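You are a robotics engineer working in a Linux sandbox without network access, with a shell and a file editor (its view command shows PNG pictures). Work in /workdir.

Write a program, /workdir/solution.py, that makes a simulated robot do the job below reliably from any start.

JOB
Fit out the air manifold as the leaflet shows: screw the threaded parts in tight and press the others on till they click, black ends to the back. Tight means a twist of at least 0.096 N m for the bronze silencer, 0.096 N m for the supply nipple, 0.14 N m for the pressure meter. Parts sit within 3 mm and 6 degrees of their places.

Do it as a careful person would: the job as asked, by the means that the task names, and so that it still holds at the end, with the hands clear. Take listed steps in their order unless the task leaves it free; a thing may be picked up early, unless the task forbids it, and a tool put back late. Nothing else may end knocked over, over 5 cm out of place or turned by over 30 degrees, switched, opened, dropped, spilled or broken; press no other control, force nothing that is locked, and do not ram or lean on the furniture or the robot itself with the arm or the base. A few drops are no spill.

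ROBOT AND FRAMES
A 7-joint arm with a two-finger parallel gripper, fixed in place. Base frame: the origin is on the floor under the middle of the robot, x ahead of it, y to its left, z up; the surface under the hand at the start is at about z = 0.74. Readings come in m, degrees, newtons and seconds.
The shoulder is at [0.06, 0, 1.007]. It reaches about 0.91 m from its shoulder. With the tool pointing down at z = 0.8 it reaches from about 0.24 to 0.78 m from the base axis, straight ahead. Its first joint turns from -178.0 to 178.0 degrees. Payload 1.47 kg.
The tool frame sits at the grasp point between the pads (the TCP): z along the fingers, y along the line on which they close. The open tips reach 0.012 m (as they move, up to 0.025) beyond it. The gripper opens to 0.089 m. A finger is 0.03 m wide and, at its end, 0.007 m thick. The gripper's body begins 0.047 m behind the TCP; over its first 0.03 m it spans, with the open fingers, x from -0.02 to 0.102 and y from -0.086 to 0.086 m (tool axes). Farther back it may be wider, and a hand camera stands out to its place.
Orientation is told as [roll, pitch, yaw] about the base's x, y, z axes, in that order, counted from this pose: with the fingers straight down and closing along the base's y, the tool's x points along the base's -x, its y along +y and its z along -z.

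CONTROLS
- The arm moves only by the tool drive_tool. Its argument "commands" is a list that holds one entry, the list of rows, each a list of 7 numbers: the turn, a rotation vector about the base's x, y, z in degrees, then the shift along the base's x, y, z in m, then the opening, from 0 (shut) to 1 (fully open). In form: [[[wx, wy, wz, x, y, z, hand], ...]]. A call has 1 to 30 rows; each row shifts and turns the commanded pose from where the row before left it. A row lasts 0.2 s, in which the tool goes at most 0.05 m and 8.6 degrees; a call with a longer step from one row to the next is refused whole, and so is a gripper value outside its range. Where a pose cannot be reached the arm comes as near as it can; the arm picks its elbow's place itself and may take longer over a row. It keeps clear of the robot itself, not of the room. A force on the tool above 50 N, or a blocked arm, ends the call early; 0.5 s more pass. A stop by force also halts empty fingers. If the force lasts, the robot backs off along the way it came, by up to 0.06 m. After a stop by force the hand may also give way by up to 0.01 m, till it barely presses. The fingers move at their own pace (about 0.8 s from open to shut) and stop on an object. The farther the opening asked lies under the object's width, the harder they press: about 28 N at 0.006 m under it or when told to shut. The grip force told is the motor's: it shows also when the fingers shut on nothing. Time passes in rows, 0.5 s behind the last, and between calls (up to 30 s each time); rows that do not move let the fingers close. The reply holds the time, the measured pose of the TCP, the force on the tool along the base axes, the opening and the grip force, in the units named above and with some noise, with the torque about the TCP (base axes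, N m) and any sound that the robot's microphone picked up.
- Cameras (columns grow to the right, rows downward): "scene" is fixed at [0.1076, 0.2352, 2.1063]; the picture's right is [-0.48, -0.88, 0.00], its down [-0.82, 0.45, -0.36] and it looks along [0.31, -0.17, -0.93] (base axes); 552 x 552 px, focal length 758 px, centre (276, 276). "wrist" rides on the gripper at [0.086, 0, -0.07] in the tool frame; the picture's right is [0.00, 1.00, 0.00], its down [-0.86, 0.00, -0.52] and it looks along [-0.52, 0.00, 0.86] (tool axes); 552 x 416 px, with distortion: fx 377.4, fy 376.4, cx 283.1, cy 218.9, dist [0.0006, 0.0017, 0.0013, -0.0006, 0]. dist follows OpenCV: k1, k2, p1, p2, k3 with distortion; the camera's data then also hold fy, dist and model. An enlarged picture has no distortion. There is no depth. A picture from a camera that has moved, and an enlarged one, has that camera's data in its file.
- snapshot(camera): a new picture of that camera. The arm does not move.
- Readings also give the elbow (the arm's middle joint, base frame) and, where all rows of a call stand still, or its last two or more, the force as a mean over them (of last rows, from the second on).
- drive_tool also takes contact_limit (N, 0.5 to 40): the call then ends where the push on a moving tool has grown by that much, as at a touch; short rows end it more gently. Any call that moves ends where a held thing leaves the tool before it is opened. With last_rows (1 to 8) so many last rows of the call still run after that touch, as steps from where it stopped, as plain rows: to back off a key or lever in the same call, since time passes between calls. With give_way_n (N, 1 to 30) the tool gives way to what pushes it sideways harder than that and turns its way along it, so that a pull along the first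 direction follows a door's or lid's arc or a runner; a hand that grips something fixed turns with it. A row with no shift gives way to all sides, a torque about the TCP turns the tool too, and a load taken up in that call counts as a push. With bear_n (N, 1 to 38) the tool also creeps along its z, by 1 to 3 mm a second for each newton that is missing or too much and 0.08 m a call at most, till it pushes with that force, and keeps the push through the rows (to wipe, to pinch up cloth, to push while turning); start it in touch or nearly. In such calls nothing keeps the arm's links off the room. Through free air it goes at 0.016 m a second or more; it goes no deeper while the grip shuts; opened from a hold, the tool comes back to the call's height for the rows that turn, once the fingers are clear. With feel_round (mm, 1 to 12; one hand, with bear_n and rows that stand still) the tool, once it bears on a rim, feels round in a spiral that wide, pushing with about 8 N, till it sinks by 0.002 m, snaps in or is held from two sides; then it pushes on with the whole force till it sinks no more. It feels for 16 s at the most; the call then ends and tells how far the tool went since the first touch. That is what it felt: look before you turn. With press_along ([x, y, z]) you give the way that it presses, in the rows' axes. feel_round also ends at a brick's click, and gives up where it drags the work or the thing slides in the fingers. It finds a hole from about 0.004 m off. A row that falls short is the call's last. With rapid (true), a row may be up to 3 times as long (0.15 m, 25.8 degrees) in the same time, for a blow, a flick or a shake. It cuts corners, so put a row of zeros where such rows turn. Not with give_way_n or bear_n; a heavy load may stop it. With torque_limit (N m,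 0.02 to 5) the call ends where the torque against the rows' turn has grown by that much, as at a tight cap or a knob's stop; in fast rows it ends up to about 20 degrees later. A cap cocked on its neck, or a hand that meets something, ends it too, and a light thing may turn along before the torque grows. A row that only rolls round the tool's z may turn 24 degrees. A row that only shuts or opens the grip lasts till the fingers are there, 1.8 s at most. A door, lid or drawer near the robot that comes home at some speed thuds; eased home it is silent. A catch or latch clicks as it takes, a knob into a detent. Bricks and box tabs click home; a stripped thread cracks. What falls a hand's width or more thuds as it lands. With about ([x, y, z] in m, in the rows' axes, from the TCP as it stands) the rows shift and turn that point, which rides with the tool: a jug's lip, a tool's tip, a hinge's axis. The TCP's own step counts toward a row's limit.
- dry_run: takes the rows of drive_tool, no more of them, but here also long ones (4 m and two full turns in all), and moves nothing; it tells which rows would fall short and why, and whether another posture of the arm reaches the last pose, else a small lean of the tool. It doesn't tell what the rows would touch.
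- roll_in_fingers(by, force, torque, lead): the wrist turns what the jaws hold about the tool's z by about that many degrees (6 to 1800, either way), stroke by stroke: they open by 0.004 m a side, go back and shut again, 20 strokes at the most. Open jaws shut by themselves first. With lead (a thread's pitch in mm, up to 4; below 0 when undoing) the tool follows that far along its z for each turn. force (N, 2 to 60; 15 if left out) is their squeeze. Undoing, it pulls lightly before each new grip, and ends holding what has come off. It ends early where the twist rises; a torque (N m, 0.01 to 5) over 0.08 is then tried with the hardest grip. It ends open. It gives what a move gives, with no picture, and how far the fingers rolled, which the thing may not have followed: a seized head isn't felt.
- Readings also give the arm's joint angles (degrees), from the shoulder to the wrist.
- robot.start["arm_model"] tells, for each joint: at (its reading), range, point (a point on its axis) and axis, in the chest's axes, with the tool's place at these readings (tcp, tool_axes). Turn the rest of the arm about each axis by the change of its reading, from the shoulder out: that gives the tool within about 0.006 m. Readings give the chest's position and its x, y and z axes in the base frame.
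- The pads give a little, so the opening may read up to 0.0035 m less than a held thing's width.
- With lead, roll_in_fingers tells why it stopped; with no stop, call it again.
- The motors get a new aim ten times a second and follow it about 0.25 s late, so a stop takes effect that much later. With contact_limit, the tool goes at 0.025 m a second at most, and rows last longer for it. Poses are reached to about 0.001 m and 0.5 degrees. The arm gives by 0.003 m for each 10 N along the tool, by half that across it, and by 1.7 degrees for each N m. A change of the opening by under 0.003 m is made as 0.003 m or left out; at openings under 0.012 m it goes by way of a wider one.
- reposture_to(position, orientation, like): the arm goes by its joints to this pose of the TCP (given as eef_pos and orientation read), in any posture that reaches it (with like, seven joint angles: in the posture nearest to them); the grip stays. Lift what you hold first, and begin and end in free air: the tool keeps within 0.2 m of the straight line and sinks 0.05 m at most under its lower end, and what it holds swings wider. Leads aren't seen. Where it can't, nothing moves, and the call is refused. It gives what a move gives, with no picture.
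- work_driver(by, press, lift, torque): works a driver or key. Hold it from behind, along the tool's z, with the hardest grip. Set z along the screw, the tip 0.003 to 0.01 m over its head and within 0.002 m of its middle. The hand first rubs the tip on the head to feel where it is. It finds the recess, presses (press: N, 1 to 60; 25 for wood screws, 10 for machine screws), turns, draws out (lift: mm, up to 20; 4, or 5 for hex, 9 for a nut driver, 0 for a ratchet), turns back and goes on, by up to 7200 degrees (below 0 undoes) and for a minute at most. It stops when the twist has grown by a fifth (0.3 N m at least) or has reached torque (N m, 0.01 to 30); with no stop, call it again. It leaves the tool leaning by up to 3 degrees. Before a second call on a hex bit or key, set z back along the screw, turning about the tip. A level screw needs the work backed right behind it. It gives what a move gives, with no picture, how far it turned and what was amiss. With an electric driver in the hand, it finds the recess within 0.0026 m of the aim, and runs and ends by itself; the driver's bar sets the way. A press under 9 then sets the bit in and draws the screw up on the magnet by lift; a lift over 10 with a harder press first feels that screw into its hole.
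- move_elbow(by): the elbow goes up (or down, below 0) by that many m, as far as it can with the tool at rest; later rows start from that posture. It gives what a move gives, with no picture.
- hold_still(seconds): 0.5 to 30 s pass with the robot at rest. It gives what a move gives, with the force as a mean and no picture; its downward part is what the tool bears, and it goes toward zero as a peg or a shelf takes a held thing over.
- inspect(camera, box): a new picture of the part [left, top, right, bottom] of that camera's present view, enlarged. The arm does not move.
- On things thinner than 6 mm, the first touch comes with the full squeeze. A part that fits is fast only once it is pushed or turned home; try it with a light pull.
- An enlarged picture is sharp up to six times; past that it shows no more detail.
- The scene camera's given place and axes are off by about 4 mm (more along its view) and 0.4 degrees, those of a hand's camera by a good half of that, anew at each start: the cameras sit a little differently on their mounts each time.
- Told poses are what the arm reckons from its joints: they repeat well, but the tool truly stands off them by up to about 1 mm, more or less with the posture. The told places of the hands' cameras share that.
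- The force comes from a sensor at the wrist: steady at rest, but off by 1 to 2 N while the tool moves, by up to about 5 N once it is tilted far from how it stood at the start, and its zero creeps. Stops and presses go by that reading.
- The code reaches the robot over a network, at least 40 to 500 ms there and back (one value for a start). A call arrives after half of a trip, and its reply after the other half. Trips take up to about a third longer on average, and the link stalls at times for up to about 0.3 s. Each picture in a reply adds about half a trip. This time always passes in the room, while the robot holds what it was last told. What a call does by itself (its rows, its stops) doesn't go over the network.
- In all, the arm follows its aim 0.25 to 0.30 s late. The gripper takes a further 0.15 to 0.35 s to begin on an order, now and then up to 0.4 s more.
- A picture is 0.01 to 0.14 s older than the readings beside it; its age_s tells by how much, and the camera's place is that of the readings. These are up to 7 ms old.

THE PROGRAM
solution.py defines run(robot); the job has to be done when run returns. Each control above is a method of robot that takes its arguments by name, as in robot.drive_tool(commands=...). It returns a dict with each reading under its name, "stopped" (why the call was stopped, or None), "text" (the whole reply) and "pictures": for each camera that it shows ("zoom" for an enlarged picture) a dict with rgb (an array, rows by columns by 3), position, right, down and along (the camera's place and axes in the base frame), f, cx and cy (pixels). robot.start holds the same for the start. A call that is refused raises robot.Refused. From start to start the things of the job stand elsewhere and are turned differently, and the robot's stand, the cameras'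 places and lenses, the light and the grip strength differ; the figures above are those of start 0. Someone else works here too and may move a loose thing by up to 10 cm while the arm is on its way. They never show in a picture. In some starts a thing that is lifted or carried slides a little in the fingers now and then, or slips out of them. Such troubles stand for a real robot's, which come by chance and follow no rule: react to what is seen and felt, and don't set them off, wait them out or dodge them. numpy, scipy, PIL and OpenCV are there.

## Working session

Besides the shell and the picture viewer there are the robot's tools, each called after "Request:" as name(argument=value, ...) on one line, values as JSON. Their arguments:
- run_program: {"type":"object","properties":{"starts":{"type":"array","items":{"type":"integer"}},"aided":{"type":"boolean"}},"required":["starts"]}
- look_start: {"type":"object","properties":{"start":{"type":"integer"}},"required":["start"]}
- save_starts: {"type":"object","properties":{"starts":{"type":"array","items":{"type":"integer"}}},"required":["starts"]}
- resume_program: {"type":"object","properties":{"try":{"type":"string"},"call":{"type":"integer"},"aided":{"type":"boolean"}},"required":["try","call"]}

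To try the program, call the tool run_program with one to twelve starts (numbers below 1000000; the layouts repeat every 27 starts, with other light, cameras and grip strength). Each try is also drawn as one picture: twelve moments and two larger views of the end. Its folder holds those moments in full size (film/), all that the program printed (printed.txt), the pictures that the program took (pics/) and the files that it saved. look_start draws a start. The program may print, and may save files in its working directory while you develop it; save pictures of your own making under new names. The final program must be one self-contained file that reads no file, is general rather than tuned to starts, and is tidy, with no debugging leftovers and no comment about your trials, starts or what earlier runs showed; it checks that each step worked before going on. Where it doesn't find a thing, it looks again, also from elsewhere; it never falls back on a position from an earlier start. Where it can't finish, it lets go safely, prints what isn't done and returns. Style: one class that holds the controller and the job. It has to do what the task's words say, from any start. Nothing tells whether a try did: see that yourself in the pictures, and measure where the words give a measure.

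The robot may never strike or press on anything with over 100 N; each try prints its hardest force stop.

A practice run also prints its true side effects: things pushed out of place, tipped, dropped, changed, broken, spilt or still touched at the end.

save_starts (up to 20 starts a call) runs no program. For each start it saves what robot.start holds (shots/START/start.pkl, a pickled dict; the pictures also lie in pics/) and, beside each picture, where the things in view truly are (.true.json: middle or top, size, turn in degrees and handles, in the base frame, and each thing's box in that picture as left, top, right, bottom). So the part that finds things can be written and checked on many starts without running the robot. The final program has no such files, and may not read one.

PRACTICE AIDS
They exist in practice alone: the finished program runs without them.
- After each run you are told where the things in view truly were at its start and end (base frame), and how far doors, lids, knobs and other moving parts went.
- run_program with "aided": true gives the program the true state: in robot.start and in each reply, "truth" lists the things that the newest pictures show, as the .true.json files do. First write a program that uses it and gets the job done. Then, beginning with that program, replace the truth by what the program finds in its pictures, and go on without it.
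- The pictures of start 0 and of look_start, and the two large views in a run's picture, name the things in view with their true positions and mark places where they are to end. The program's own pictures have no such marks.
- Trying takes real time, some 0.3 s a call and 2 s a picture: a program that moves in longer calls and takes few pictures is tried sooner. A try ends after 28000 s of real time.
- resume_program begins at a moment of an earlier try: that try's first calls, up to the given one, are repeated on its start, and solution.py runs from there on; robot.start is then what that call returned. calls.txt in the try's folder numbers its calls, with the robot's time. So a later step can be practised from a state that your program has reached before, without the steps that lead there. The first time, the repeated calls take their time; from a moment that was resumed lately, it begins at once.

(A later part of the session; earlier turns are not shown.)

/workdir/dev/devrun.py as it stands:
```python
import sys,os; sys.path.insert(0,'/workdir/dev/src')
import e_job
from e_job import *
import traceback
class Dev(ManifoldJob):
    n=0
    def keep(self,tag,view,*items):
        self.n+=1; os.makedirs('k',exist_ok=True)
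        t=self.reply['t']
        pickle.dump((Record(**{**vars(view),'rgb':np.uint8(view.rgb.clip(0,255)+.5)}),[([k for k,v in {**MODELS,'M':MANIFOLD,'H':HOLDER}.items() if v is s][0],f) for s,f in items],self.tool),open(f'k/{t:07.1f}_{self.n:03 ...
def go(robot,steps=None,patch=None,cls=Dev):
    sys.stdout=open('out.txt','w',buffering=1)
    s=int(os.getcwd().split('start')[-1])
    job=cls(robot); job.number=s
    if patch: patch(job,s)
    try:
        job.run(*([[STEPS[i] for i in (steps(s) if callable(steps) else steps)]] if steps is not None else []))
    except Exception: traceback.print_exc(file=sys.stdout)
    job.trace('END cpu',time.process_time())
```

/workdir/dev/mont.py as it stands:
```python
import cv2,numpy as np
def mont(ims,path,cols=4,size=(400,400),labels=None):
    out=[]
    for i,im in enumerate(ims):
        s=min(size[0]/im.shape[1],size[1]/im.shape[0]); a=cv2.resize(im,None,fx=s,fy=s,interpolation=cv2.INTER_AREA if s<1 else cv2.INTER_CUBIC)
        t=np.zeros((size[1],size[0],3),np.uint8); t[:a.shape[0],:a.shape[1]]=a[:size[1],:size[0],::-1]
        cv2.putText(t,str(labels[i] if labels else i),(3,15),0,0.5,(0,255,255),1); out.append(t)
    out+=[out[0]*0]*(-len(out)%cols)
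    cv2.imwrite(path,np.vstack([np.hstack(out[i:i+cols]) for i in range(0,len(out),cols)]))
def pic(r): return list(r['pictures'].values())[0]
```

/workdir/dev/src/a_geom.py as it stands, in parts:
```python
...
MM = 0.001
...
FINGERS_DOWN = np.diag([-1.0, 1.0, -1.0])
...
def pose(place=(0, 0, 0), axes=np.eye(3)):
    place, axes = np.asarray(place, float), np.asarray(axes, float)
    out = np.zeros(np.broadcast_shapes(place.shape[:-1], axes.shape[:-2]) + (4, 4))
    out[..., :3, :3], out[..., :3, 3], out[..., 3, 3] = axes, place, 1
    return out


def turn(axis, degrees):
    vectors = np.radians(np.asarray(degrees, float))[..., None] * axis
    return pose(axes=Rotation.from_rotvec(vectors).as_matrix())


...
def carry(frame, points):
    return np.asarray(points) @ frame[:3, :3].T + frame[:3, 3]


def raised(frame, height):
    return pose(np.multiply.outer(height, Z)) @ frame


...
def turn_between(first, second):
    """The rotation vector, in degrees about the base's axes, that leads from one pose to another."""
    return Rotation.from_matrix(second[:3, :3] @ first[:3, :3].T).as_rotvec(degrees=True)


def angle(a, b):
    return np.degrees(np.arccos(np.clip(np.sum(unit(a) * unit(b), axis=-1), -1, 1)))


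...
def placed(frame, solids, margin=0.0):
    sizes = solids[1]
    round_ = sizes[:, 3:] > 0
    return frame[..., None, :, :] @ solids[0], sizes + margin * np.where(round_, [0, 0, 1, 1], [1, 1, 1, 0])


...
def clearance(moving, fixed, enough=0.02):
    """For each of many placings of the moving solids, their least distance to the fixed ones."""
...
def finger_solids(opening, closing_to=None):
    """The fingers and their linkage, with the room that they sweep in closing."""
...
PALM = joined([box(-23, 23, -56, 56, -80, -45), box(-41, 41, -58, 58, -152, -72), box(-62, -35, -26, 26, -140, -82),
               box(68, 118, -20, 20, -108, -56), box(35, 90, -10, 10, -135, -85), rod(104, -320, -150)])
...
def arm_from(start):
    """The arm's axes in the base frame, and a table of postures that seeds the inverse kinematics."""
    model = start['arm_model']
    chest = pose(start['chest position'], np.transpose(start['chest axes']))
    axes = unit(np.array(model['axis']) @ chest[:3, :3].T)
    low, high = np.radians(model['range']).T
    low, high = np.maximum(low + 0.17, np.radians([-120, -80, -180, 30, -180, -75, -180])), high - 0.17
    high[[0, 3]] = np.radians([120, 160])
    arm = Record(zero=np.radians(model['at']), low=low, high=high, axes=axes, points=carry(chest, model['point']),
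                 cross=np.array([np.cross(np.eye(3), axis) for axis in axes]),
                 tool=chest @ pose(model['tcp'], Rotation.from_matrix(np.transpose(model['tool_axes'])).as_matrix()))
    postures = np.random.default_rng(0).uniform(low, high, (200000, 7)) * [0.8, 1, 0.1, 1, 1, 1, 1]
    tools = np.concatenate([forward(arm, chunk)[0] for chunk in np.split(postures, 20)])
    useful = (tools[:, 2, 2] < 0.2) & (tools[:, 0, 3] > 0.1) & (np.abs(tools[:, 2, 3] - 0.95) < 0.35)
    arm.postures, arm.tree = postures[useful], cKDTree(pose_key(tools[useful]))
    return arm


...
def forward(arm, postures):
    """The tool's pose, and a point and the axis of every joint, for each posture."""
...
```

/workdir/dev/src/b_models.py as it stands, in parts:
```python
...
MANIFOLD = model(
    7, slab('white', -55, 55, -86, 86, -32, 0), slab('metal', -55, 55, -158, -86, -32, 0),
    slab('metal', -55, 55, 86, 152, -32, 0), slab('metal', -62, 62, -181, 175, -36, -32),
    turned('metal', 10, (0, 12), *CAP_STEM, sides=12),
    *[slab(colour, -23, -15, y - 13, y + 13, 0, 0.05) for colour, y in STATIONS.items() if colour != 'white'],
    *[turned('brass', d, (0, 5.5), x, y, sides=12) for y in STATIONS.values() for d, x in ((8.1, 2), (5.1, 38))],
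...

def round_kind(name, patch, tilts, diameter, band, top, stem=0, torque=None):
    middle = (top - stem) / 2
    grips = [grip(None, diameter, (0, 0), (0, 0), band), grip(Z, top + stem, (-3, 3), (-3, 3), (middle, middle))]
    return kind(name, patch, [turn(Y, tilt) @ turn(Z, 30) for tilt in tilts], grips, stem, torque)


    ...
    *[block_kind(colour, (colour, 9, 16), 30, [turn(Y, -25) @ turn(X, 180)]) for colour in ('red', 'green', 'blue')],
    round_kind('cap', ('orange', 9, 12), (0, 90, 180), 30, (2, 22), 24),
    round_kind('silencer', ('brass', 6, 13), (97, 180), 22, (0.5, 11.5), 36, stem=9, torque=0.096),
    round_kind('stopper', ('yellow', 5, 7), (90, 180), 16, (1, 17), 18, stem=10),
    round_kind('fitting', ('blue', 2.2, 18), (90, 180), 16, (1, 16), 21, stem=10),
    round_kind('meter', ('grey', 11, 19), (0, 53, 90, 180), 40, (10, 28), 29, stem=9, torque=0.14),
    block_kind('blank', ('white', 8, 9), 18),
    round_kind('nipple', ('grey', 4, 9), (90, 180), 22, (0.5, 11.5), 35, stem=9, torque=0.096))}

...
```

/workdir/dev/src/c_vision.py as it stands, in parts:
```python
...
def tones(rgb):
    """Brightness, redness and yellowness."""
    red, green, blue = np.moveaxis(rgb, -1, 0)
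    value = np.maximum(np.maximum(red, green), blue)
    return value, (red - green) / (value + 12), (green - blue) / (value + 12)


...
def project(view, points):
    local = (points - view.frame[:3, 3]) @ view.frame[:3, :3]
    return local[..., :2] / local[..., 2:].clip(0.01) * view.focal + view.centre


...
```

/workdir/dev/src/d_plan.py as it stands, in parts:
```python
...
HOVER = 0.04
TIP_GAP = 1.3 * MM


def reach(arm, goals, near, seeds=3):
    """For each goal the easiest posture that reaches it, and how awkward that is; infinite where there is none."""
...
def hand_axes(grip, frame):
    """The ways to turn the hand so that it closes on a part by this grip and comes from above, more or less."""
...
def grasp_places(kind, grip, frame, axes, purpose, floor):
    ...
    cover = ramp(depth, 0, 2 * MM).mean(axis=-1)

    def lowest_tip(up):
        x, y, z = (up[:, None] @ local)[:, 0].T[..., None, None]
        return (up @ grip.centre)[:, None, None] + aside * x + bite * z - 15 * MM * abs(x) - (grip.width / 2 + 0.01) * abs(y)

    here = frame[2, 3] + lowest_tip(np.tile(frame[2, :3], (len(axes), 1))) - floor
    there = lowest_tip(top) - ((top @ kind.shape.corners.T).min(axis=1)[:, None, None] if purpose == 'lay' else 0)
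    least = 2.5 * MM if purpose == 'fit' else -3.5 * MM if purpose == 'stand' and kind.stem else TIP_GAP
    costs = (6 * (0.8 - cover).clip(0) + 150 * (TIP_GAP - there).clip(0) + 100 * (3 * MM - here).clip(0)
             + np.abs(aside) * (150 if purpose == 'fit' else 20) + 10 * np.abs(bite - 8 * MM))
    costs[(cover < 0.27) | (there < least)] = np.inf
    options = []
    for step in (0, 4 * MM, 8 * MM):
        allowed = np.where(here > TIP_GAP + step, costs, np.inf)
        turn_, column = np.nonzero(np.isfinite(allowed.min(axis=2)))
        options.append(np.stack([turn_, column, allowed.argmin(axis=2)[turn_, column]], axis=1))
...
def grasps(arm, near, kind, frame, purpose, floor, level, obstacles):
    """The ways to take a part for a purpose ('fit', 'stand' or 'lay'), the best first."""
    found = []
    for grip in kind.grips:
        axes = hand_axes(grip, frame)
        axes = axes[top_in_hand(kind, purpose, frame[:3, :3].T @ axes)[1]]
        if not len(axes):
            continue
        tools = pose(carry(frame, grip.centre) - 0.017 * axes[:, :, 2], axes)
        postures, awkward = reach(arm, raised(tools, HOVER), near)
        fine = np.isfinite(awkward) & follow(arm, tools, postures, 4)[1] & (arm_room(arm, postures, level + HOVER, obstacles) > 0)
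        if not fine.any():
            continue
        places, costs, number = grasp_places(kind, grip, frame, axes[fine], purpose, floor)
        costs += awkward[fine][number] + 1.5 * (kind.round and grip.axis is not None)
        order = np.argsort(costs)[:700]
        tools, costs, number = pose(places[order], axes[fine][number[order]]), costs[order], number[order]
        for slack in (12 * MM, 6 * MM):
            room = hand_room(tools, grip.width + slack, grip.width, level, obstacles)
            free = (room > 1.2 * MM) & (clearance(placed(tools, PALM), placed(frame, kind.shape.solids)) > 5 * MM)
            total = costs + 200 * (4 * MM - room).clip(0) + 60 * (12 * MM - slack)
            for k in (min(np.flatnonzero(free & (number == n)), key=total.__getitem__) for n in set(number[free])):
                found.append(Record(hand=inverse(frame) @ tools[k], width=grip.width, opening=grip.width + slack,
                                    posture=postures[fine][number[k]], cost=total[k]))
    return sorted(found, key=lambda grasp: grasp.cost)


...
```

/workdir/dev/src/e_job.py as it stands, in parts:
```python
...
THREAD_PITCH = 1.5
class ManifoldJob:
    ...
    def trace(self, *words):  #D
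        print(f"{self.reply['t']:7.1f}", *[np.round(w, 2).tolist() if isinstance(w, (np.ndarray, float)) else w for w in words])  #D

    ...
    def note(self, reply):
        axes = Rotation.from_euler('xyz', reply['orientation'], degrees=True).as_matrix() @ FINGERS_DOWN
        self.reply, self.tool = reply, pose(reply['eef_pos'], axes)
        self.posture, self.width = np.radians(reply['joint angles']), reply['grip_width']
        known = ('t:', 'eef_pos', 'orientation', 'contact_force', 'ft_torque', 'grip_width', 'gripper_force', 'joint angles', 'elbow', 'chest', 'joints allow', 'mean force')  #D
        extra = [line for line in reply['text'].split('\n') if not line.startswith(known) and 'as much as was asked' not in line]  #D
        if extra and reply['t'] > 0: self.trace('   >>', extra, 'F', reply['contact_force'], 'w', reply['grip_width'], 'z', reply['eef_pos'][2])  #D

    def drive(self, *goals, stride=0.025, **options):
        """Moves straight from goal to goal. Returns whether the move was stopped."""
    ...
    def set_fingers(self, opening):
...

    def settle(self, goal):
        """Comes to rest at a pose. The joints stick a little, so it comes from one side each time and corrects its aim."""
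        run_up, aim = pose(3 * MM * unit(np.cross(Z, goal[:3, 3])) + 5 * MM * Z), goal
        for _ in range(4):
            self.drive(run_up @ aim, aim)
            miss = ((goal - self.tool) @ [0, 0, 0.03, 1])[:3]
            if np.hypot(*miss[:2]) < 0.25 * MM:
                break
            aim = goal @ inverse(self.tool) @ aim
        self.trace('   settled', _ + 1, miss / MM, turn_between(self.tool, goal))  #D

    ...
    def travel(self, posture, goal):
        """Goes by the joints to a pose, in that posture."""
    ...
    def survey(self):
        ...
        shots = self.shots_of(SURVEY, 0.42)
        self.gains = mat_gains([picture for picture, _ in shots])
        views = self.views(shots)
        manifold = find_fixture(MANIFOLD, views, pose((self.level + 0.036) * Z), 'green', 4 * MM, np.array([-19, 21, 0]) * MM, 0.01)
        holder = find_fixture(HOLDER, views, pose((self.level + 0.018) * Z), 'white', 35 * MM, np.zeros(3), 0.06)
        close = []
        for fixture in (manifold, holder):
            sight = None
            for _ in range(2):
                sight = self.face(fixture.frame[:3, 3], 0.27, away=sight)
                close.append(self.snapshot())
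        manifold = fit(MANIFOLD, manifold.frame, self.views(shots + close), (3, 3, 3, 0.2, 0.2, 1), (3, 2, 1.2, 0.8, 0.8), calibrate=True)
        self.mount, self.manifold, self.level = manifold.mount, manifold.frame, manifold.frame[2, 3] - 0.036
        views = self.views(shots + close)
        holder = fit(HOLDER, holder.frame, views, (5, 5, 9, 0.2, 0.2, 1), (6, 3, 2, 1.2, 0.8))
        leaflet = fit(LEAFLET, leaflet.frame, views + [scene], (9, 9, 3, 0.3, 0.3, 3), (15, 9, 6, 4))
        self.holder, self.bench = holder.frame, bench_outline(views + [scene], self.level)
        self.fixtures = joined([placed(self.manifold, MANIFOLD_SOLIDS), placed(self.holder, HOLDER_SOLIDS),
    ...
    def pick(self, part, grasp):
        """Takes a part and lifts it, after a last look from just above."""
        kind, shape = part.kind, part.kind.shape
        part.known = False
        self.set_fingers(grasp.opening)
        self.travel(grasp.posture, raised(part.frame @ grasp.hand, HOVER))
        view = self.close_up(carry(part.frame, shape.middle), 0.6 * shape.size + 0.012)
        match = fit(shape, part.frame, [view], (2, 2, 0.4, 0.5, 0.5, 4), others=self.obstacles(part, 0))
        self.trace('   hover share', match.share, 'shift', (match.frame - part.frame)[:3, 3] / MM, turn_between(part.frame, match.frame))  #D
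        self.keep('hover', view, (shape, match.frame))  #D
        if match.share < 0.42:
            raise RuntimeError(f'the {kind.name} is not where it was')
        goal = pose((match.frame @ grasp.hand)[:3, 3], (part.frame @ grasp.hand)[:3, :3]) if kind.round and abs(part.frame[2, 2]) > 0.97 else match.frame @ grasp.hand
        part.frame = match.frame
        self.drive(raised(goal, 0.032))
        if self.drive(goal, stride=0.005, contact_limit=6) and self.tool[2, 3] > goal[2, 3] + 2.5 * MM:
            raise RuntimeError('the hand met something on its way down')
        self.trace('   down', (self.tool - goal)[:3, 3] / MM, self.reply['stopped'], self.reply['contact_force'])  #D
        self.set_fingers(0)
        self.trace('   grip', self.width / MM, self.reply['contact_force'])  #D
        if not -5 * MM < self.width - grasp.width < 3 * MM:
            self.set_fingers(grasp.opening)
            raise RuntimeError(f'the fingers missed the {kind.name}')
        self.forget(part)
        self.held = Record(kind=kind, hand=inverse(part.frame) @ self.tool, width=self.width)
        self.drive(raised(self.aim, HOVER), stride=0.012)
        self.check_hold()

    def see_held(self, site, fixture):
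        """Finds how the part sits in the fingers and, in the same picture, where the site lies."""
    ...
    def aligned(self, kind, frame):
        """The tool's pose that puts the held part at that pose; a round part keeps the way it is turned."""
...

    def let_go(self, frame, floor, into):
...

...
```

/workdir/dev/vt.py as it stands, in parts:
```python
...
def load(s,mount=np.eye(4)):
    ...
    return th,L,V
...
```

View /workdir/tmp/a.png

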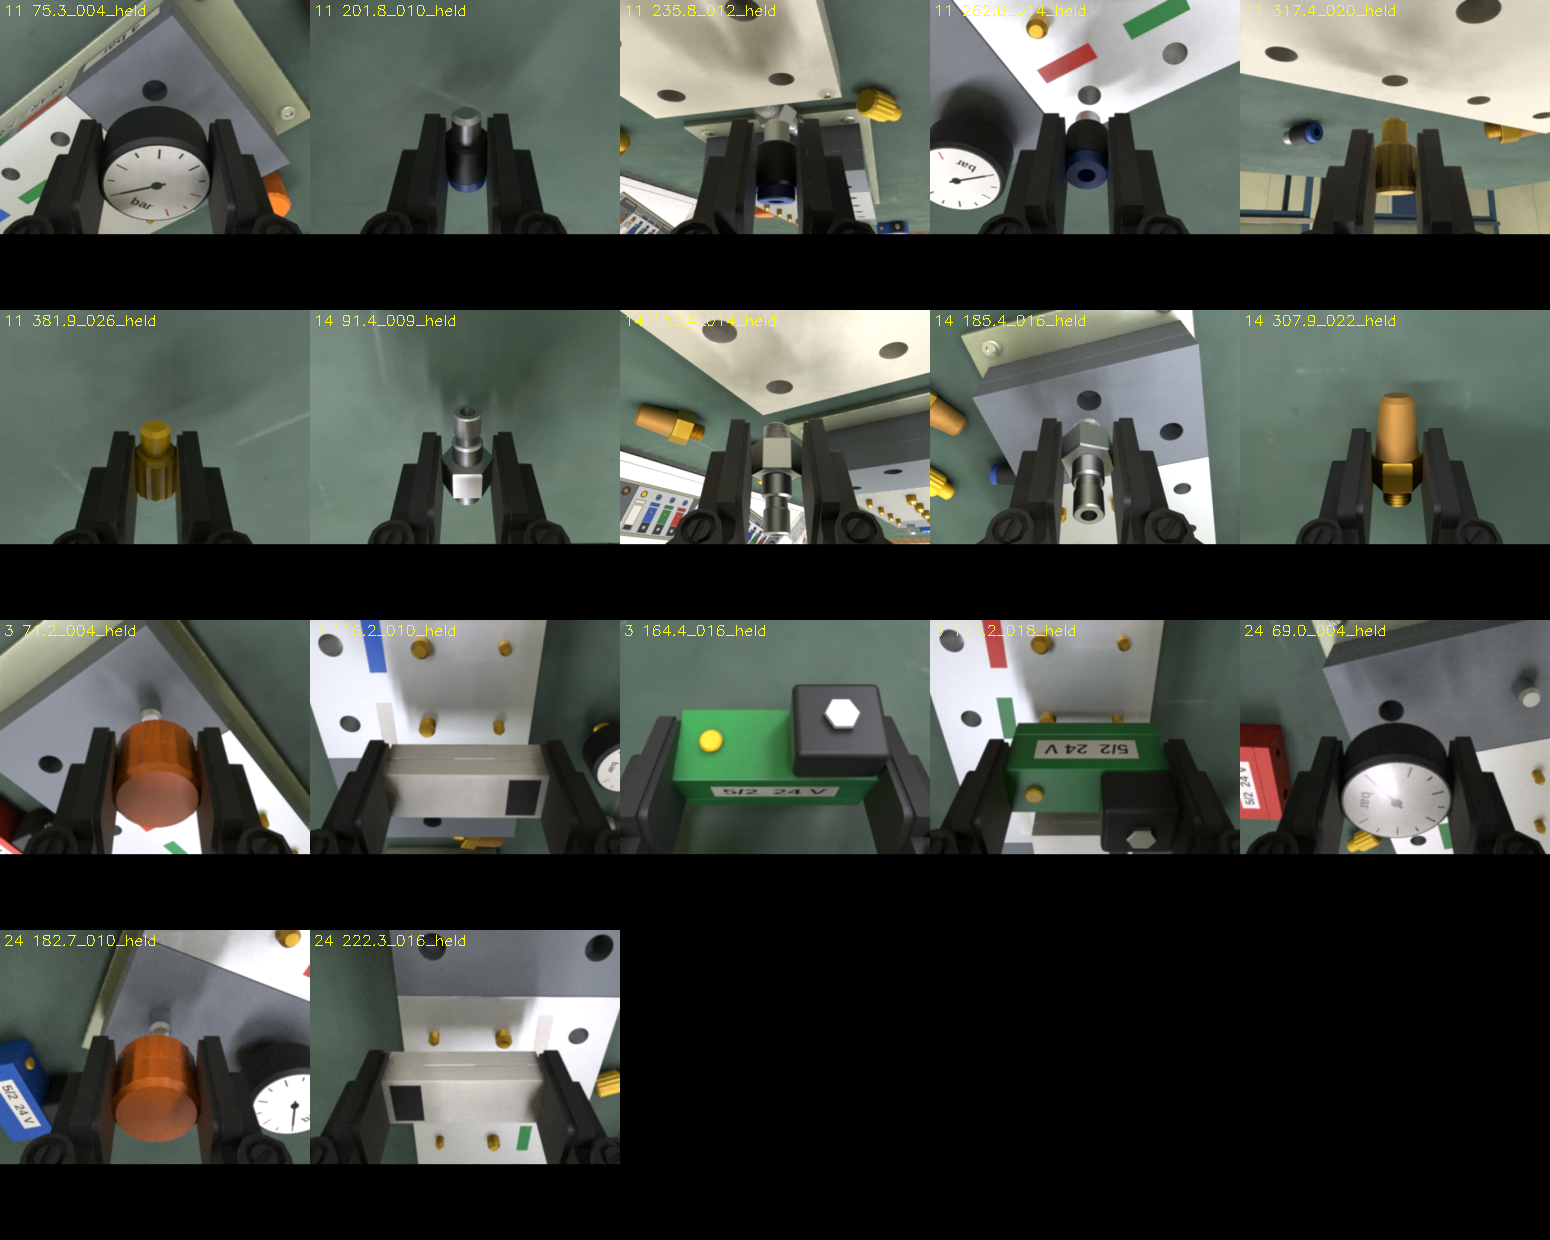

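```bash
cd /workdir/dev; cat > t1.py <<'EOF'
from vt import *
import glob
st=pickle.load(open('/workdir/shots/11/start.pkl','rb')); arm=arm_from(st)
print(np.round(st['arm_model']['range']).tolist())
q=np.tile(np.radians([0,20,0,100,0,60,0]),(9,1)); q[:,3]=np.radians([120,130,135,140,145,150,155,160,165])
T,P,D=forward(arm,q); print(np.linalg.norm(P[:,5]-P[:,1],axis=1).round(4)); print(P[0].round(3))
for f in sorted(glob.glob('../runs/009_start11/k/*held*')+glob.glob('../runs/009_start23/k/*0099*')+glob.glob('../runs/009_start14/k/001[1-5]*')+glob.glob('../runs/009_start23/k/0013*')):
    v,items,T=pickle.load(open(f,'rb')); p,c=reach(arm,T[None],q[0],6)
    print(f[-28:],T[:3,3].round(3),T[:3,2].round(2),np.degrees(p[0]).round(),c.round(2))
v,items,T=pickle.load(open(glob.glob('../runs/009_start23/k/*011_held*')[0],'rb'))
u=project(v,carry(items[0][1],np.array([[0,0,.0178],[0,0,.008],[0,0,-.003]]))).astype(int)
for x,y in u:
    for dy in (-20,-10): 
        c=v.rgb[y+dy,x].astype(float); val,a,b=tones(c); print(c,np.degrees(np.arctan2(b,a)).round(),np.hypot(a,b).round(2))
EOF
python t1.py; grep -n -B3 -A3 -i 'refus' ../runs/009_start23/calls.txt | head -20
```

```text
[[-175.0, 175.0], [-116.0, 118.0], [-175.0, 175.0], [-3.0, 181.0], [-175.0, 175.0], [-95.0, 178.0], [-175.0, 175.0]]
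[0.4314 0.3879 0.3651 0.3416 0.3176 0.293  0.2679 0.2425 0.2167]
[[ 0.06  -0.     1.007]
 [ 0.06  -0.     1.007]
 [ 0.16  -0.     1.282]
 [ 0.209 -0.     1.264]
 [ 0.489 -0.     1.052]
 [ 0.489 -0.     1.052]
 [ 0.527 -0.     0.935]]
art11/k/00075.3_004_held.pkl [0.587 0.172 0.84 ] [ 0. -0. -1.] [  18.   24.   -0.  107.    0.   49. -124.] [0.24]
art11/k/00201.8_010_held.pkl [ 0.479 -0.438  0.797] [-0.    0.01 -1.  ] [-46.  38.  -1.  92.   1.  50.  13.] [0.17]
art11/k/00235.8_012_held.pkl [ 0.584 -0.22   0.813] [ 0.14  0.5  -0.86] [-33.  37.  -0.  94.  33.  64.  53.] [0.32]
art11/k/00262.6_014_held.pkl [0.579 0.113 0.836] [-0. -0. -1.] [ 11.  21.   1. 112.  -1.  47.  43.] [0.12]
art11/k/00317.4_020_held.pkl [ 0.607 -0.236  0.813] [-0.52 -0.3  -0.8 ] [-13.  60.  -0.  53. -24.  95. -39.] [0.37]
art11/k/00381.9_026_held.pkl [ 0.396 -0.437  0.797] [-0.02  0.01 -1.  ] [-50.  29.  -3. 107.   1.  45. -23.] [0.19]
art11/k/00416.4_028_held.pkl [ 0.604 -0.187  0.813] [-0.37 -0.36 -0.86] [ -8.  45.  -2.  79. -24.  77. -45.] [0.31]
art11/k/00442.8_030_held.pkl [ 0.578 -0.013  0.835] [ 0.  0. -1.] [ -1.  19.  -0. 116.   0.  45. -31.] [0.08]
rt14/k/00111.1_010_hover.pkl [ 0.4   -0.466  0.806] [-0.   -0.9  -0.44] [ -44.   28.    2.  125. -116.   49.  152.] [0.99]
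rt14/k/00132.6_011_study.pkl [ 0.316 -0.477  0.874] [ 0.09  0.09 -0.99] [-64.  21.  -1. 105.   9.  57.  65.] [0.25]
rt14/k/00132.6_012_study.pkl [ 0.316 -0.477  0.874] [ 0.09  0.09 -0.99] [-64.  21.  -1. 105.   9.  57.  65.] [0.25]
rt14/k/00141.9_013_hover.pkl [ 0.323 -0.457  0.806] [-0.03 -0.9  -0.44] [-20.  45. -16. 134.  58. -53.   4.] [1.17]
art14/k/00159.4_014_held.pkl [ 0.635 -0.163  0.812] [ 0.23  0.38 -0.9 ] [-23.  34.  -0. 100.  36.  49.  72.] [0.34]
rt23/k/00099.3_005_hover.pkl [ 0.378 -0.32   0.809] [ 0.86  0.   -0.51] [ -62.   13.   -2.  145.  101.   52. -154.] [1.18]
rt23/k/00132.2_008_hover.pkl [ 0.279 -0.341  0.808] [-0.84 -0.16 -0.51] [-32.  34.  -4. 109. -37.  86. 153.] [0.78]
[49. 42. 28.] 63.0 0.26
[51. 43. 28.] 62.0 0.27
[58. 47. 14.] 72.0 0.5
[56. 45. 14.] 70.0 0.48
[73. 58. 18.] 69.0 0.5
[74. 58. 19.] 68.0 0.49
```

```bash
cd /workdir/dev; python - <<'EOF'
import re
def sub(f,a,b):
    s=open(f).read(); assert s.count(a)==1,(f,a,s.count(a)); open(f,'w').write(s.replace(a,b))
b='src/b_models.py'
sub(b,'''def round_kind(name, patch, tilts, diameter, band, top, stem=0, torque=None):
    middle = (top - stem) / 2
    grips = [grip(None, diameter, (0, 0), (0, 0), band), grip(Z, top + stem, (-3, 3), (-3, 3), (middle, middle))]
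''','''def round_kind(name, patch, tilts, bands, top, stem=0, torque=None):
    """A round part; `bands` maps the diameters by which it can be held to the heights between which they lie."""
    middle = (top - stem) / 2
    grips = [grip(None, diameter, (0, 0), (0, 0), band) for diameter, band in bands.items()]
    grips.append(grip(Z, top + stem, (-3, 3), (-3, 3), (middle, middle)))
''')
sub(b,"(0, 90, 180), 30, (2, 22), 24)","(0, 90, 180), {30: (2, 22)}, 24)")
sub(b,"22, (0.5, 11.5), 36,","{22: (0.5, 11.5), 16: (18, 34)}, 36,")
sub(b,"16, (1, 17), 18,","{16: (1, 17)}, 18,")
sub(b,"16, (1, 16), 21,","{16: (1, 16)}, 21,")
sub(b,"40, (10, 28), 29,","{40: (10, 28)}, 29,")
sub(b,"22, (0.5, 11.5), 35,","{22: (0.5, 11.5)}, 35,")
d='src/d_plan.py'
sub(d,"-3.5 * MM if purpose","-5 * MM if purpose")
sub(d,'''    for grip in kind.grips:
        axes = hand_axes(grip, frame)
''','''    solids = placed(frame, kind.shape.solids)
    for grip in kind.grips[:1 if purpose == 'fit' and kind.round else None]:
        wider = (2 * solids[1][:, 3] > grip.width + 2 * MM) & (grip.axis is None)
        axes = hand_axes(grip, frame)
''')
sub(d,'''            free = (room > 1.2 * MM) & (clearance(placed(tools, PALM), placed(frame, kind.shape.solids)) > 5 * MM)
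''','''            free = (room > 1.2 * MM) & (clearance(placed(tools, PALM), solids) > 5 * MM)
            free &= clearance(placed(tools, finger_solids(grip.width)), (solids[0][wider], solids[1][wider])) > MM
''')
sub(d,'''        order = np.argsort(costs)[:700]
''','''        if purpose == 'stand' and PREFER: costs += PREFER[0](grip, angle((frame[:3, :3].T @ axes[fine][number])[:, :, 2], -Z))  #D
        order = np.argsort(costs)[:700]
''')
sub(d,"TIP_GAP = 1.3 * MM\n","TIP_GAP = 1.3 * MM\nPREFER = []  #D\n")
a='src/a_geom.py'
sub(a,"[-120, -80, -180, 30, -180, -75, -180]","[-120, -80, -180, 55, -180, -75, -180]")
sub(a,"high[[0, 3]] = np.radians([120, 160])","high[[0, 3, 5]] = np.radians([120, 150, 120])")
e='src/e_job.py'
sub(e,"        self.set_fingers(0)\n","        self.set_fingers(grasp.width - 12 * MM)\n")
sub(e,"for _ in range(4):\n            self.drive(run_up","for _ in range(2):\n            self.drive(run_up")
EOF
cat > exp1.py <<'EOF'
import devrun
from devrun import *
import d_plan
class Exp(Dev):
    def stretch(self):
        p=pose([0.6,-0.45,0.9],FINGERS_DOWN); q,c=reach(self.arm,p[None],self.posture); self.travel(q[0],p)
        for i in range(16):
            self.drive(pose([0.008,-0.006,0])@self.aim if i>1 else pose([0.012,-0.009,0])@self.aim)
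            self.trace('stretch',np.hypot(*self.aim[:2,3]),(self.tool-self.aim)[:3,3]/MM,np.degrees(self.posture).round())
            if np.linalg.norm((self.tool-self.aim)[:3,3])>.015: break
        self.aim=self.tool; self.drive(p)
    def survey(self):
        super().survey()
        if self.number==24: self.stretch()
    def install(self, move):
        kind, placing = self.held.kind, move.placing
        start = {'cap': 12 * MM}.get(kind.name, kind.stem or 7 * MM)
        self.travel(placing.posture, raised(placing.frame @ self.held.hand, start + 0.02))
        site = self.see_held(move.site, (MANIFOLD, self.manifold))
        goal = self.aligned(kind, site)
        H=lambda: round((self.tool - goal)[2, 3] / MM,1)
        side=pose(self.manifold[:3,0]*0.012*(-1 if kind.name in('fitting','stopper','cap') else 1))
        self.drive(side@raised(goal,start+.006))
        self.drive(raised(self.aim,-.012),stride=.0015,contact_limit=3); self.trace('   beside',H())
        self.drive(raised(self.aim,.005))
        self.settle(raised(goal, start + 4 * MM))
        stopped = self.drive(raised(self.aim, -start - 5 * MM), stride=0.002, contact_limit=4)
        self.trace('   touch', stopped, H())
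        if kind.torque:
            self.note(self.robot.drive_tool(commands=[[[0] * 7] * 3], bear_n=6, feel_round=3)); self.trace('   felt',H(),(self.tool - goal)[:2, 3] / MM)
            for _ in range(5):
                self.note(self.robot.roll_in_fingers(by=1800, lead=THREAD_PITCH, torque=1.5 * kind.torque))
                self.trace('   rolled', H())
                if self.reply['stopped']: break
            self.aim=self.tool; self.set_fingers(0); L=[]; y0=self.tool
            for i in range(22):
                self.drive(self.aim@turn(Z,2 if i<12 else 5)); L.append((round(-turn_between(y0,self.tool)[2],1),self.reply['ft_torque'][2]))
                if 'crack' in self.reply['text']: break
            self.trace('   twist',str(L).replace('np.float64',''))
        else:
            L=[];after=0
            for i in range(32):
                self.drive(raised(self.aim,-1.5*MM)); L.append(f"{H()}:{self.reply['contact_force'][2]:.0f}"+'*'*('snap' in self.reply['text']))
                if self.reply['contact_force'][2]>42 or H()<-3.5: break
            self.trace('   push',' '.join(L)); L=[]
            self.aim=self.tool
            for i in range(6):
                self.drive(raised(self.aim,1.5*MM)); L.append(f"{H()}:{self.reply['contact_force'][2]:.0f}")
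            self.trace('   pull',' '.join(L))
        self.aim = self.tool
        self.let_go(site, site[2, 3], self.fitted)
def patch(job,s):
    B=s in (8,9,17)
    cone=s in (8,26,17)
    d_plan.PREFER.append(lambda grip,theta: 8*((theta>45)!=B)+(8*((grip.width<.02)!=cone) if grip.points[:,2].max()<.012 or grip.points[:,2].min()>.017 else 0))
def go(robot): devrun.go(robot,lambda s:{24:[0,4,8,6],8:[1,12],9:[3,9,5],10:[1,9],26:[1,12],17:[2,9]}[s],patch,Exp)
EOF
cat > /workdir/solution.py <<'EOF'
import sys; sys.path.insert(0,'/workdir/dev')
import exp1
def run(robot):
    exp1.go(robot)
EOF
python -c "import exp1"; timeout 300 python p1.py "(1,3,5)"
cat > lg.sh <<'EOF'
#!/bin/bash
# usage: lg.sh run starts... ; env G = grep -v pattern
r=$1; shift
for s in "$@"; do echo "#### $s"; sed "s/; the commanded pose is now the measured one//; s/the tool went since the first touch/went/; s/stopped in row [0-9]*: it sank and bears again, or is held from two sides/SANK/; s/, /,/g; s/  */ /g; s/stopped: the twist at the wrist rose to the torque asked for/TIGHT/" /workdir/runs/${r}_start$s/out.txt | grep -v -E "${G:-^$}" | cut -c1-${W:-300}; done
EOF
chmod +x lg.sh
```

```text
1 5s meter:f40/1(0.4,0.1) silencer:l16/99(0.6,0.5)s16/38(4.5,0.7)f22/0(1.8,0.3) silencer:l22/110(0.4,0.3)l22/109(0.1,0.0)l22/109(0.1,0.0)l22/109(0.1,0.0)l22/109(0.1,0.0) nipple:l22/79(0.4,0.5)s22/26(4.8,0.6)f22/0(1.8,0.3) cap:f30/1(1.1,0.2) red:l62/90(0.6,0.3)s62/65(3.3,1.0)f62/0(0.3,0.2) green:s62/63(2.4,0.7)f62/0(0.4,0.4) blue:FAIL blank:f62/3(0.6,0.2) fitting:s16/36(5.4,0.5)f16/0(1.0,0.2) fitting:l16/154(3.9,1.4)s16/31(5.6,0.6)f16/0(1.0,0.3) fitting:l16/102(0.9,0.2)l16/90(0.1,0.0)l16/90(0.0,0.0)l16/90(0.0,0.0)l16/90(0.0,0.0) stopper:l16/90(0.2,0.1)l16/90(0.1,0.0)l16/90(0.1,0.0)l16/90(0.1,0.0)l16/90(0.1,0.0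)
3 4s meter:f40/1(0.4,0.1) silencer:s16/39(3.9,0.5)f22/0(1.8,0.2) silencer:l22/97(1.0,0.6)s16/38(4.1,0.7)f22/0(1.8,0.2) nipple:l22/101(0.4,0.5)s22/26(5.1,0.6)f22/0(1.8,0.2) cap:f30/1(1.0,0.3) red:l62/91(0.3,0.5)s62/65(3.0,1.1)f62/0(0.4,0.5) green:s62/64(2.3,0.6)f62/0(0.4,0.4) blue:l62/90(0.2,0.5)s62/65(3.3,1.2)f62/0(0.4,0.2) blank:f62/0(0.1,0.4) fitting:s16/26(5.0,0.6)f16/0(1.0,0.3) fitting:l16/90(0.2,0.1)l16/90(0.1,0.0)l16/90(0.1,0.0)l16/90(0.1,0.0)l16/90(0.1,0.0) fitting:l16/155(2.9,1.9)s16/31(5.2,0.6)f16/0(1.0,0.3) stopper:l28/90(2.3,0.3)l16/90(0.2,0.1)l16/90(0.1,0.0)l16/90(0.1,0.0)l16/90(0.1,0.0)
5 5s meter:f40/1(0.2,0.1) silencer:l16/98(0.4,0.3)l22/97(0.1,0.0)l22/97(0.0,0.0)l22/97(0.0,0.0)l22/97(0.0,0.0) silencer:s16/37(3.2,0.5)f22/0(1.8,0.2) nipple:FAIL cap:s30/11(0.5,0.3)f30/0(0.1,0.2) red:s62/31(3.4,0.5)f62/0(0.9,0.3) green:FAIL blue:s62/63(4.2,0.8)f62/0(0.3,0.3) blank:f62/1(0.8,0.6) fitting:l16/90(0.2,0.4)l16/90(0.1,0.0)l16/90(0.1,0.0)l16/90(0.1,0.0)l16/90(0.1,0.0) fitting:l16/102(0.4,0.6)s16/31(4.8,0.6)f16/0(1.0,0.2) fitting:l31/90(5.0,0.4)l16/90(0.2,0.0)l16/90(0.0,0.0)l16/90(0.0,0.0)l16/90(0.0,0.0) stopper:l16/90(0.5,0.3)l16/90(0.1,0.0)l16/90(0.1,0.0)l16/90(0.1,0.0)l16/90(0.1,0.0)
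```

Request:
run_program(starts=[24,8,9,10,26,17], aided=true)

```text
start 24: the program ran to its end; ended at 723 s after 480 calls; force stops 0; side effects: none; picture: runs/010_start24/film.png
truly, at the start (base frame, m): red solenoid valve middle [0.475, 0.135, 0.752], turned 161.0 degrees; green solenoid valve middle [0.644, 0.548, 0.752], turned 70.0 degrees; blue solenoid valve middle [0.695, 0.262, 0.752], turned -146.0 degrees; blanking plate middle [0.632, 0.421, 0.749], turned -107.0 degrees; hose fitting middle [0.469, -0.076, 0.748], turned -76.0 degrees; hose fitting middle [0.69, -0.122, 0.748], turned 123.0 degrees; hose fitting middle [0.488, -0.371, 0.748], turned 43.0 degrees; port stopper middle [0.529, 0.045, 0.748], turned -158.0 degrees; bronze silencer middle [0.713, -0.078, 0.749], turned -173.0 degrees; bronze silencer middle [0.835, -0.262, 0.749], turned -49.0 degrees; supply nipple middle [0.488, -0.144, 0.75], turned 46.0 degrees; pressure meter middle [0.601, -0.137, 0.759], turned -112.0 degrees; regulator cap middle [0.45, 0.305, 0.752], turned 164.0 degrees
truly, at the end (base frame, m): red solenoid valve middle [0.475, 0.135, 0.752], turned 161.0 degrees; green solenoid valve middle [0.635, 0.071, 0.801], turned -90.0 degrees; blue solenoid valve middle [0.695, 0.262, 0.752], turned -146.0 degrees; blanking plate middle [0.635, -0.013, 0.785], turned -90.0 degrees; hose fitting middle [0.469, -0.076, 0.748], turned -76.0 degrees; hose fitting middle [0.69, -0.122, 0.748], turned 123.0 degrees; hose fitting middle [0.488, -0.371, 0.748], turned 43.0 degrees; port stopper middle [0.529, 0.045, 0.748], turned -158.0 degrees; bronze silencer middle [0.713, -0.078, 0.749], turned -173.0 degrees; bronze silencer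 middle [0.835, -0.262, 0.749], turned -49.0 degrees; supply nipple middle [0.488, -0.144, 0.75], turned 46.0 degrees; pressure meter middle [0.585, 0.172, 0.786], turned -82.0 degrees; regulator cap middle [0.648, 0.17, 0.788], turned 148.0 degrees; valve block leaflet middle [0.871, 0.097, 0.873], turned -93.0 degrees

start 8: the program ran to its end; ended at 573 s after 319 calls; force stops 1, the hardest at 51 N; side effects: none; picture: runs/010_start8/film.png
truly, at the start (base frame, m): red solenoid valve middle [0.718, 0.219, 0.752], turned -35.0 degrees; green solenoid valve middle [0.798, 0.359, 0.752], turned 172.0 degrees; blue solenoid valve middle [0.726, 0.446, 0.752], turned -170.0 degrees; blanking plate middle [0.492, 0.147, 0.749], turned 9.0 degrees; hose fitting middle [0.699, -0.183, 0.748], turned -53.0 degrees; hose fitting middle [0.571, -0.386, 0.748], turned -74.0 degrees; hose fitting middle [0.642, -0.245, 0.763], turned 112.0 degrees; port stopper middle [0.702, -0.377, 0.748], turned 164.0 degrees; bronze silencer middle [0.816, -0.255, 0.749], turned -147.0 degrees; bronze silencer middle [0.731, 0.069, 0.749], turned 77.0 degrees; supply nipple middle [0.372, -0.075, 0.75], turned -167.0 degrees; pressure meter middle [0.464, -0.281, 0.759], turned 131.0 degrees; regulator cap middle [0.634, 0.365, 0.752], turned 40.0 degrees
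truly, at the end (base frame, m): red solenoid valve middle [0.718, 0.219, 0.752], turned -35.0 degrees; green solenoid valve middle [0.798, 0.359, 0.752], turned 172.0 degrees; blue solenoid valve middle [0.726, 0.446, 0.752], turned -170.0 degrees; blanking plate middle [0.492, 0.147, 0.749], turned 9.0 degrees; hose fitting middle [0.699, -0.183, 0.748], turned -53.0 degrees; hose fitting middle [0.571, -0.386, 0.748], turned -74.0 degrees; hose fitting middle [0.642, -0.245, 0.763], turned 112.0 degrees; port stopper middle [0.577, -0.013, 0.78], turned 143.0 degrees; bronze silencer middle [0.652, -0.06, 0.79], turned 166.0 degrees; bronze silencer middle [0.444, 0.455, 0.749], turned -137.0 degrees; supply nipple middle [0.372, -0.075, 0.75], turned -167.0 degrees; pressure meter middle [0.464, -0.281, 0.759], turned 131.0 degrees; regulator cap middle [0.634, 0.365, 0.752], turned 40.0 degrees; valve block leaflet middle [0.871, 0.064, 0.873], turned -89.0 degrees

start 9: the program ran to its end; ended at 390 s after 243 calls; force stops 0; side effects: none; picture: runs/010_start9/film.png
truly, at the start (base frame, m): red solenoid valve middle [0.629, 0.305, 0.752], turned -112.0 degrees; green solenoid valve middle [0.72, -0.039, 0.752], turned 109.0 degrees; blue solenoid valve middle [0.759, 0.354, 0.752], turned 107.0 degrees; blanking plate middle [0.663, 0.196, 0.749], turned 27.0 degrees; hose fitting middle [0.442, -0.049, 0.748], turned 158.0 degrees; hose fitting middle [0.464, -0.397, 0.748], turned 171.0 degrees; hose fitting middle [0.553, -0.363, 0.748], turned 66.0 degrees; port stopper middle [0.503, -0.142, 0.748], turned 144.0 degrees; bronze silencer middle [0.592, -0.235, 0.752], turned -84.0 degrees; bronze silencer middle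 [0.789, -0.377, 0.749], turned -23.0 degrees; supply nipple middle [0.723, -0.279, 0.75], turned 91.0 degrees; pressure meter middle [0.812, -0.287, 0.759], turned 137.0 degrees; regulator cap middle [0.522, 0.223, 0.752], turned -20.0 degrees
truly, at the end (base frame, m): red solenoid valve middle [0.635, 0.013, 0.801], turned -90.0 degrees; green solenoid valve middle [0.72, -0.039, 0.752], turned 109.0 degrees; blue solenoid valve middle [0.759, 0.354, 0.752], turned 107.0 degrees; blanking plate middle [0.663, 0.196, 0.749], turned 27.0 degrees; hose fitting middle [0.464, -0.397, 0.748], turned 171.0 degrees; hose fitting middle [0.553, -0.363, 0.748], turned 66.0 degrees; port stopper middle [0.503, -0.142, 0.748], turned 144.0 degrees; bronze silencer middle [0.592, -0.235, 0.752], turned -84.0 degrees; bronze silencer middle [0.789, -0.377, 0.749], turned -23.0 degrees; supply nipple middle [0.615, -0.191, 0.789], turned 44.0 degrees; pressure meter middle [0.812, -0.287, 0.759], turned 137.0 degrees; regulator cap middle [0.522, 0.223, 0.752], turned -20.0 degrees; valve block leaflet middle [0.881, 0.007, 0.873], turned -93.0 degrees

start 10: the program ran to its end; ended at 315 s after 213 calls; force stops 0; side effects: none; picture: runs/010_start10/film.png
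truly, at the start (base frame, m): red solenoid valve middle [0.671, 0.382, 0.752], turned -52.0 degrees; green solenoid valve middle [0.795, 0.343, 0.752], turned 176.0 degrees; blue solenoid valve middle [0.46, 0.124, 0.752], turned -99.0 degrees; blanking plate middle [0.507, 0.472, 0.749], turned -116.0 degrees; hose fitting middle [0.709, -0.147, 0.748], turned -172.0 degrees; hose fitting middle [0.705, -0.068, 0.748], turned -57.0 degrees; hose fitting middle [0.532, -0.367, 0.748], turned 146.0 degrees; port stopper middle [0.751, -0.332, 0.748], turned -26.0 degrees; bronze silencer middle [0.418, 0.039, 0.749], turned -62.0 degrees; bronze silencer middle [0.835, -0.295, 0.749], turned -126.0 degrees; supply nipple middle [0.494, -0.024, 0.75], turned 90.0 degrees; pressure meter middle [0.642, -0.156, 0.755], turned -170.0 degrees; regulator cap middle [0.513, 0.26, 0.752], turned 53.0 degrees; valve block leaflet middle [0.86, -0.009, 0.873], turned -94.0 degrees
truly, at the end (base frame, m): red solenoid valve middle [0.671, 0.382, 0.752], turned -52.0 degrees; green solenoid valve middle [0.795, 0.343, 0.752], turned 176.0 degrees; blue solenoid valve middle [0.46, 0.124, 0.752], turned -99.0 degrees; blanking plate middle [0.507, 0.472, 0.749], turned -116.0 degrees; hose fitting middle [0.577, 0.113, 0.782], turned -47.0 degrees; hose fitting middle [0.4, 0.323, 0.748], turned 90.0 degrees; port stopper middle [0.751, -0.332, 0.748], turned -26.0 degrees; bronze silencer middle [0.395, -0.287, 0.749], turned 164.0 degrees; bronze silencer middle [0.835, -0.295, 0.749], turned -126.0 degrees; supply nipple middle [0.494, -0.024, 0.75], turned 90.0 degrees; regulator cap middle [0.513, 0.26, 0.752], turned 53.0 degrees; valve block leaflet middle [0.86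, -0.009, 0.873], turned -94.0 degrees

start 26: the program ran to its end; ended at 542 s after 319 calls; force stops 0; side effects: none; picture: runs/010_start26/film.png
truly, at the start (base frame, m): red solenoid valve middle [0.581, 0.52, 0.752], turned 48.0 degrees; green solenoid valve middle [0.504, 0.279, 0.752], turned -140.0 degrees; blue solenoid valve middle [0.65, 0.282, 0.752], turned -85.0 degrees; blanking plate middle [0.335, 0.337, 0.749], turned 114.0 degrees; hose fitting middle [0.699, -0.257, 0.748], turned -96.0 degrees; hose fitting middle [0.432, 0.058, 0.748], turned 1.0 degrees; hose fitting middle [0.333, -0.17, 0.748], turned -4.0 degrees; port stopper middle [0.77, -0.376, 0.748], turned 54.0 degrees; bronze silencer middle [0.361, -0.111, 0.749], turned 118.0 degrees; bronze silencer middle [0.655, -0.156, 0.749], turned -160.0 degrees; supply nipple middle [0.673, -0.094, 0.75], turned 176.0 degrees; pressure meter middle [0.455, -0.056, 0.76], turned 86.0 degrees; regulator cap middle [0.48, 0.468, 0.752], turned 165.0 degrees; valve block leaflet middle [0.824, 0.032, 0.873], turned -92.0 degrees
truly, at the end (base frame, m): red solenoid valve middle [0.581, 0.52, 0.752], turned 48.0 degrees; green solenoid valve middle [0.504, 0.279, 0.752], turned -140.0 degrees; blue solenoid valve middle [0.65, 0.282, 0.752], turned -85.0 degrees; blanking plate middle [0.335, 0.337, 0.749], turned 114.0 degrees; hose fitting middle [0.699, -0.257, 0.748], turned -96.0 degrees; hose fitting middle [0.432, 0.058, 0.748], turned 1.0 degrees; hose fitting middle [0.333, -0.17, 0.748], turned -4.0 degrees; port stopper middle [0.527, -0.013, 0.78], turned -73.0 degrees; bronze silencer middle [0.602, -0.06, 0.79], turned 44.0 degrees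; supply nipple middle [0.688, -0.038, 0.75], turned 176.0 degrees; pressure meter middle [0.455, -0.056, 0.76], turned 86.0 degrees; regulator cap middle [0.48, 0.468, 0.752], turned 165.0 degrees; valve block leaflet middle [0.824, 0.032, 0.873], turned -92.0 degrees

start 17: the program ran to its end; ended at 366 s after 214 calls; force stops 0; side effects: none; picture: runs/010_start17/film.png
truly, at the start (base frame, m): red solenoid valve middle [0.683, 0.204, 0.752], turned -108.0 degrees; green solenoid valve middle [0.795, 0.241, 0.752], turned -50.0 degrees; blue solenoid valve middle [0.565, 0.416, 0.752], turned -113.0 degrees; blanking plate middle [0.508, 0.247, 0.749], turned 37.0 degrees; hose fitting middle [0.457, 0.066, 0.748], turned -77.0 degrees; hose fitting middle [0.714, -0.336, 0.748], turned 106.0 degrees; hose fitting middle [0.441, -0.437, 0.748], turned -36.0 degrees; port stopper middle [0.433, -0.34, 0.748], turned 170.0 degrees; bronze silencer middle [0.578, -0.447, 0.749], turned 173.0 degrees; bronze silencer middle [0.706, 0.004, 0.749], turned 80.0 degrees; supply nipple middle [0.442, -0.199, 0.75], turned -44.0 degrees; pressure meter middle [0.364, -0.282, 0.759], turned 131.0 degrees; regulator cap middle [0.388, 0.292, 0.752], turned 47.0 degrees; valve block leaflet middle [0.84, -0.08, 0.873], turned -89.0 degrees
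truly, at the end (base frame, m): red solenoid valve middle [0.683, 0.204, 0.752], turned -108.0 degrees; green solenoid valve middle [0.795, 0.241, 0.752], turned -50.0 degrees; blue solenoid valve middle [0.565, 0.416, 0.752], turned -113.0 degrees; blanking plate middle [0.508, 0.247, 0.749], turned 37.0 degrees; hose fitting middle [0.527, 0.063, 0.781], turned -47.0 degrees; hose fitting middle [0.714, -0.336, 0.748], turned 106.0 degrees; hose fitting middle [0.441, -0.437, 0.748], turned -36.0 degrees; port stopper middle [0.433, -0.34, 0.748], turned 170.0 degrees; bronze silencer middle [0.578, -0.447, 0.749], turned 173.0 degrees; bronze silencer middle [0.528, -0.11, 0.79], turned 60.0 degrees; supply nipple middle [0.442, -0.199, 0.75], turned -44.0 degrees; pressure meter middle [0.364, -0.282, 0.759], turned 131.0 degrees; regulator cap middle [0.388, 0.292, 0.752], turned 47.0 degrees; valve block leaflet middle [0.84, -0.08, 0.873], turned -89.0 degrees
```

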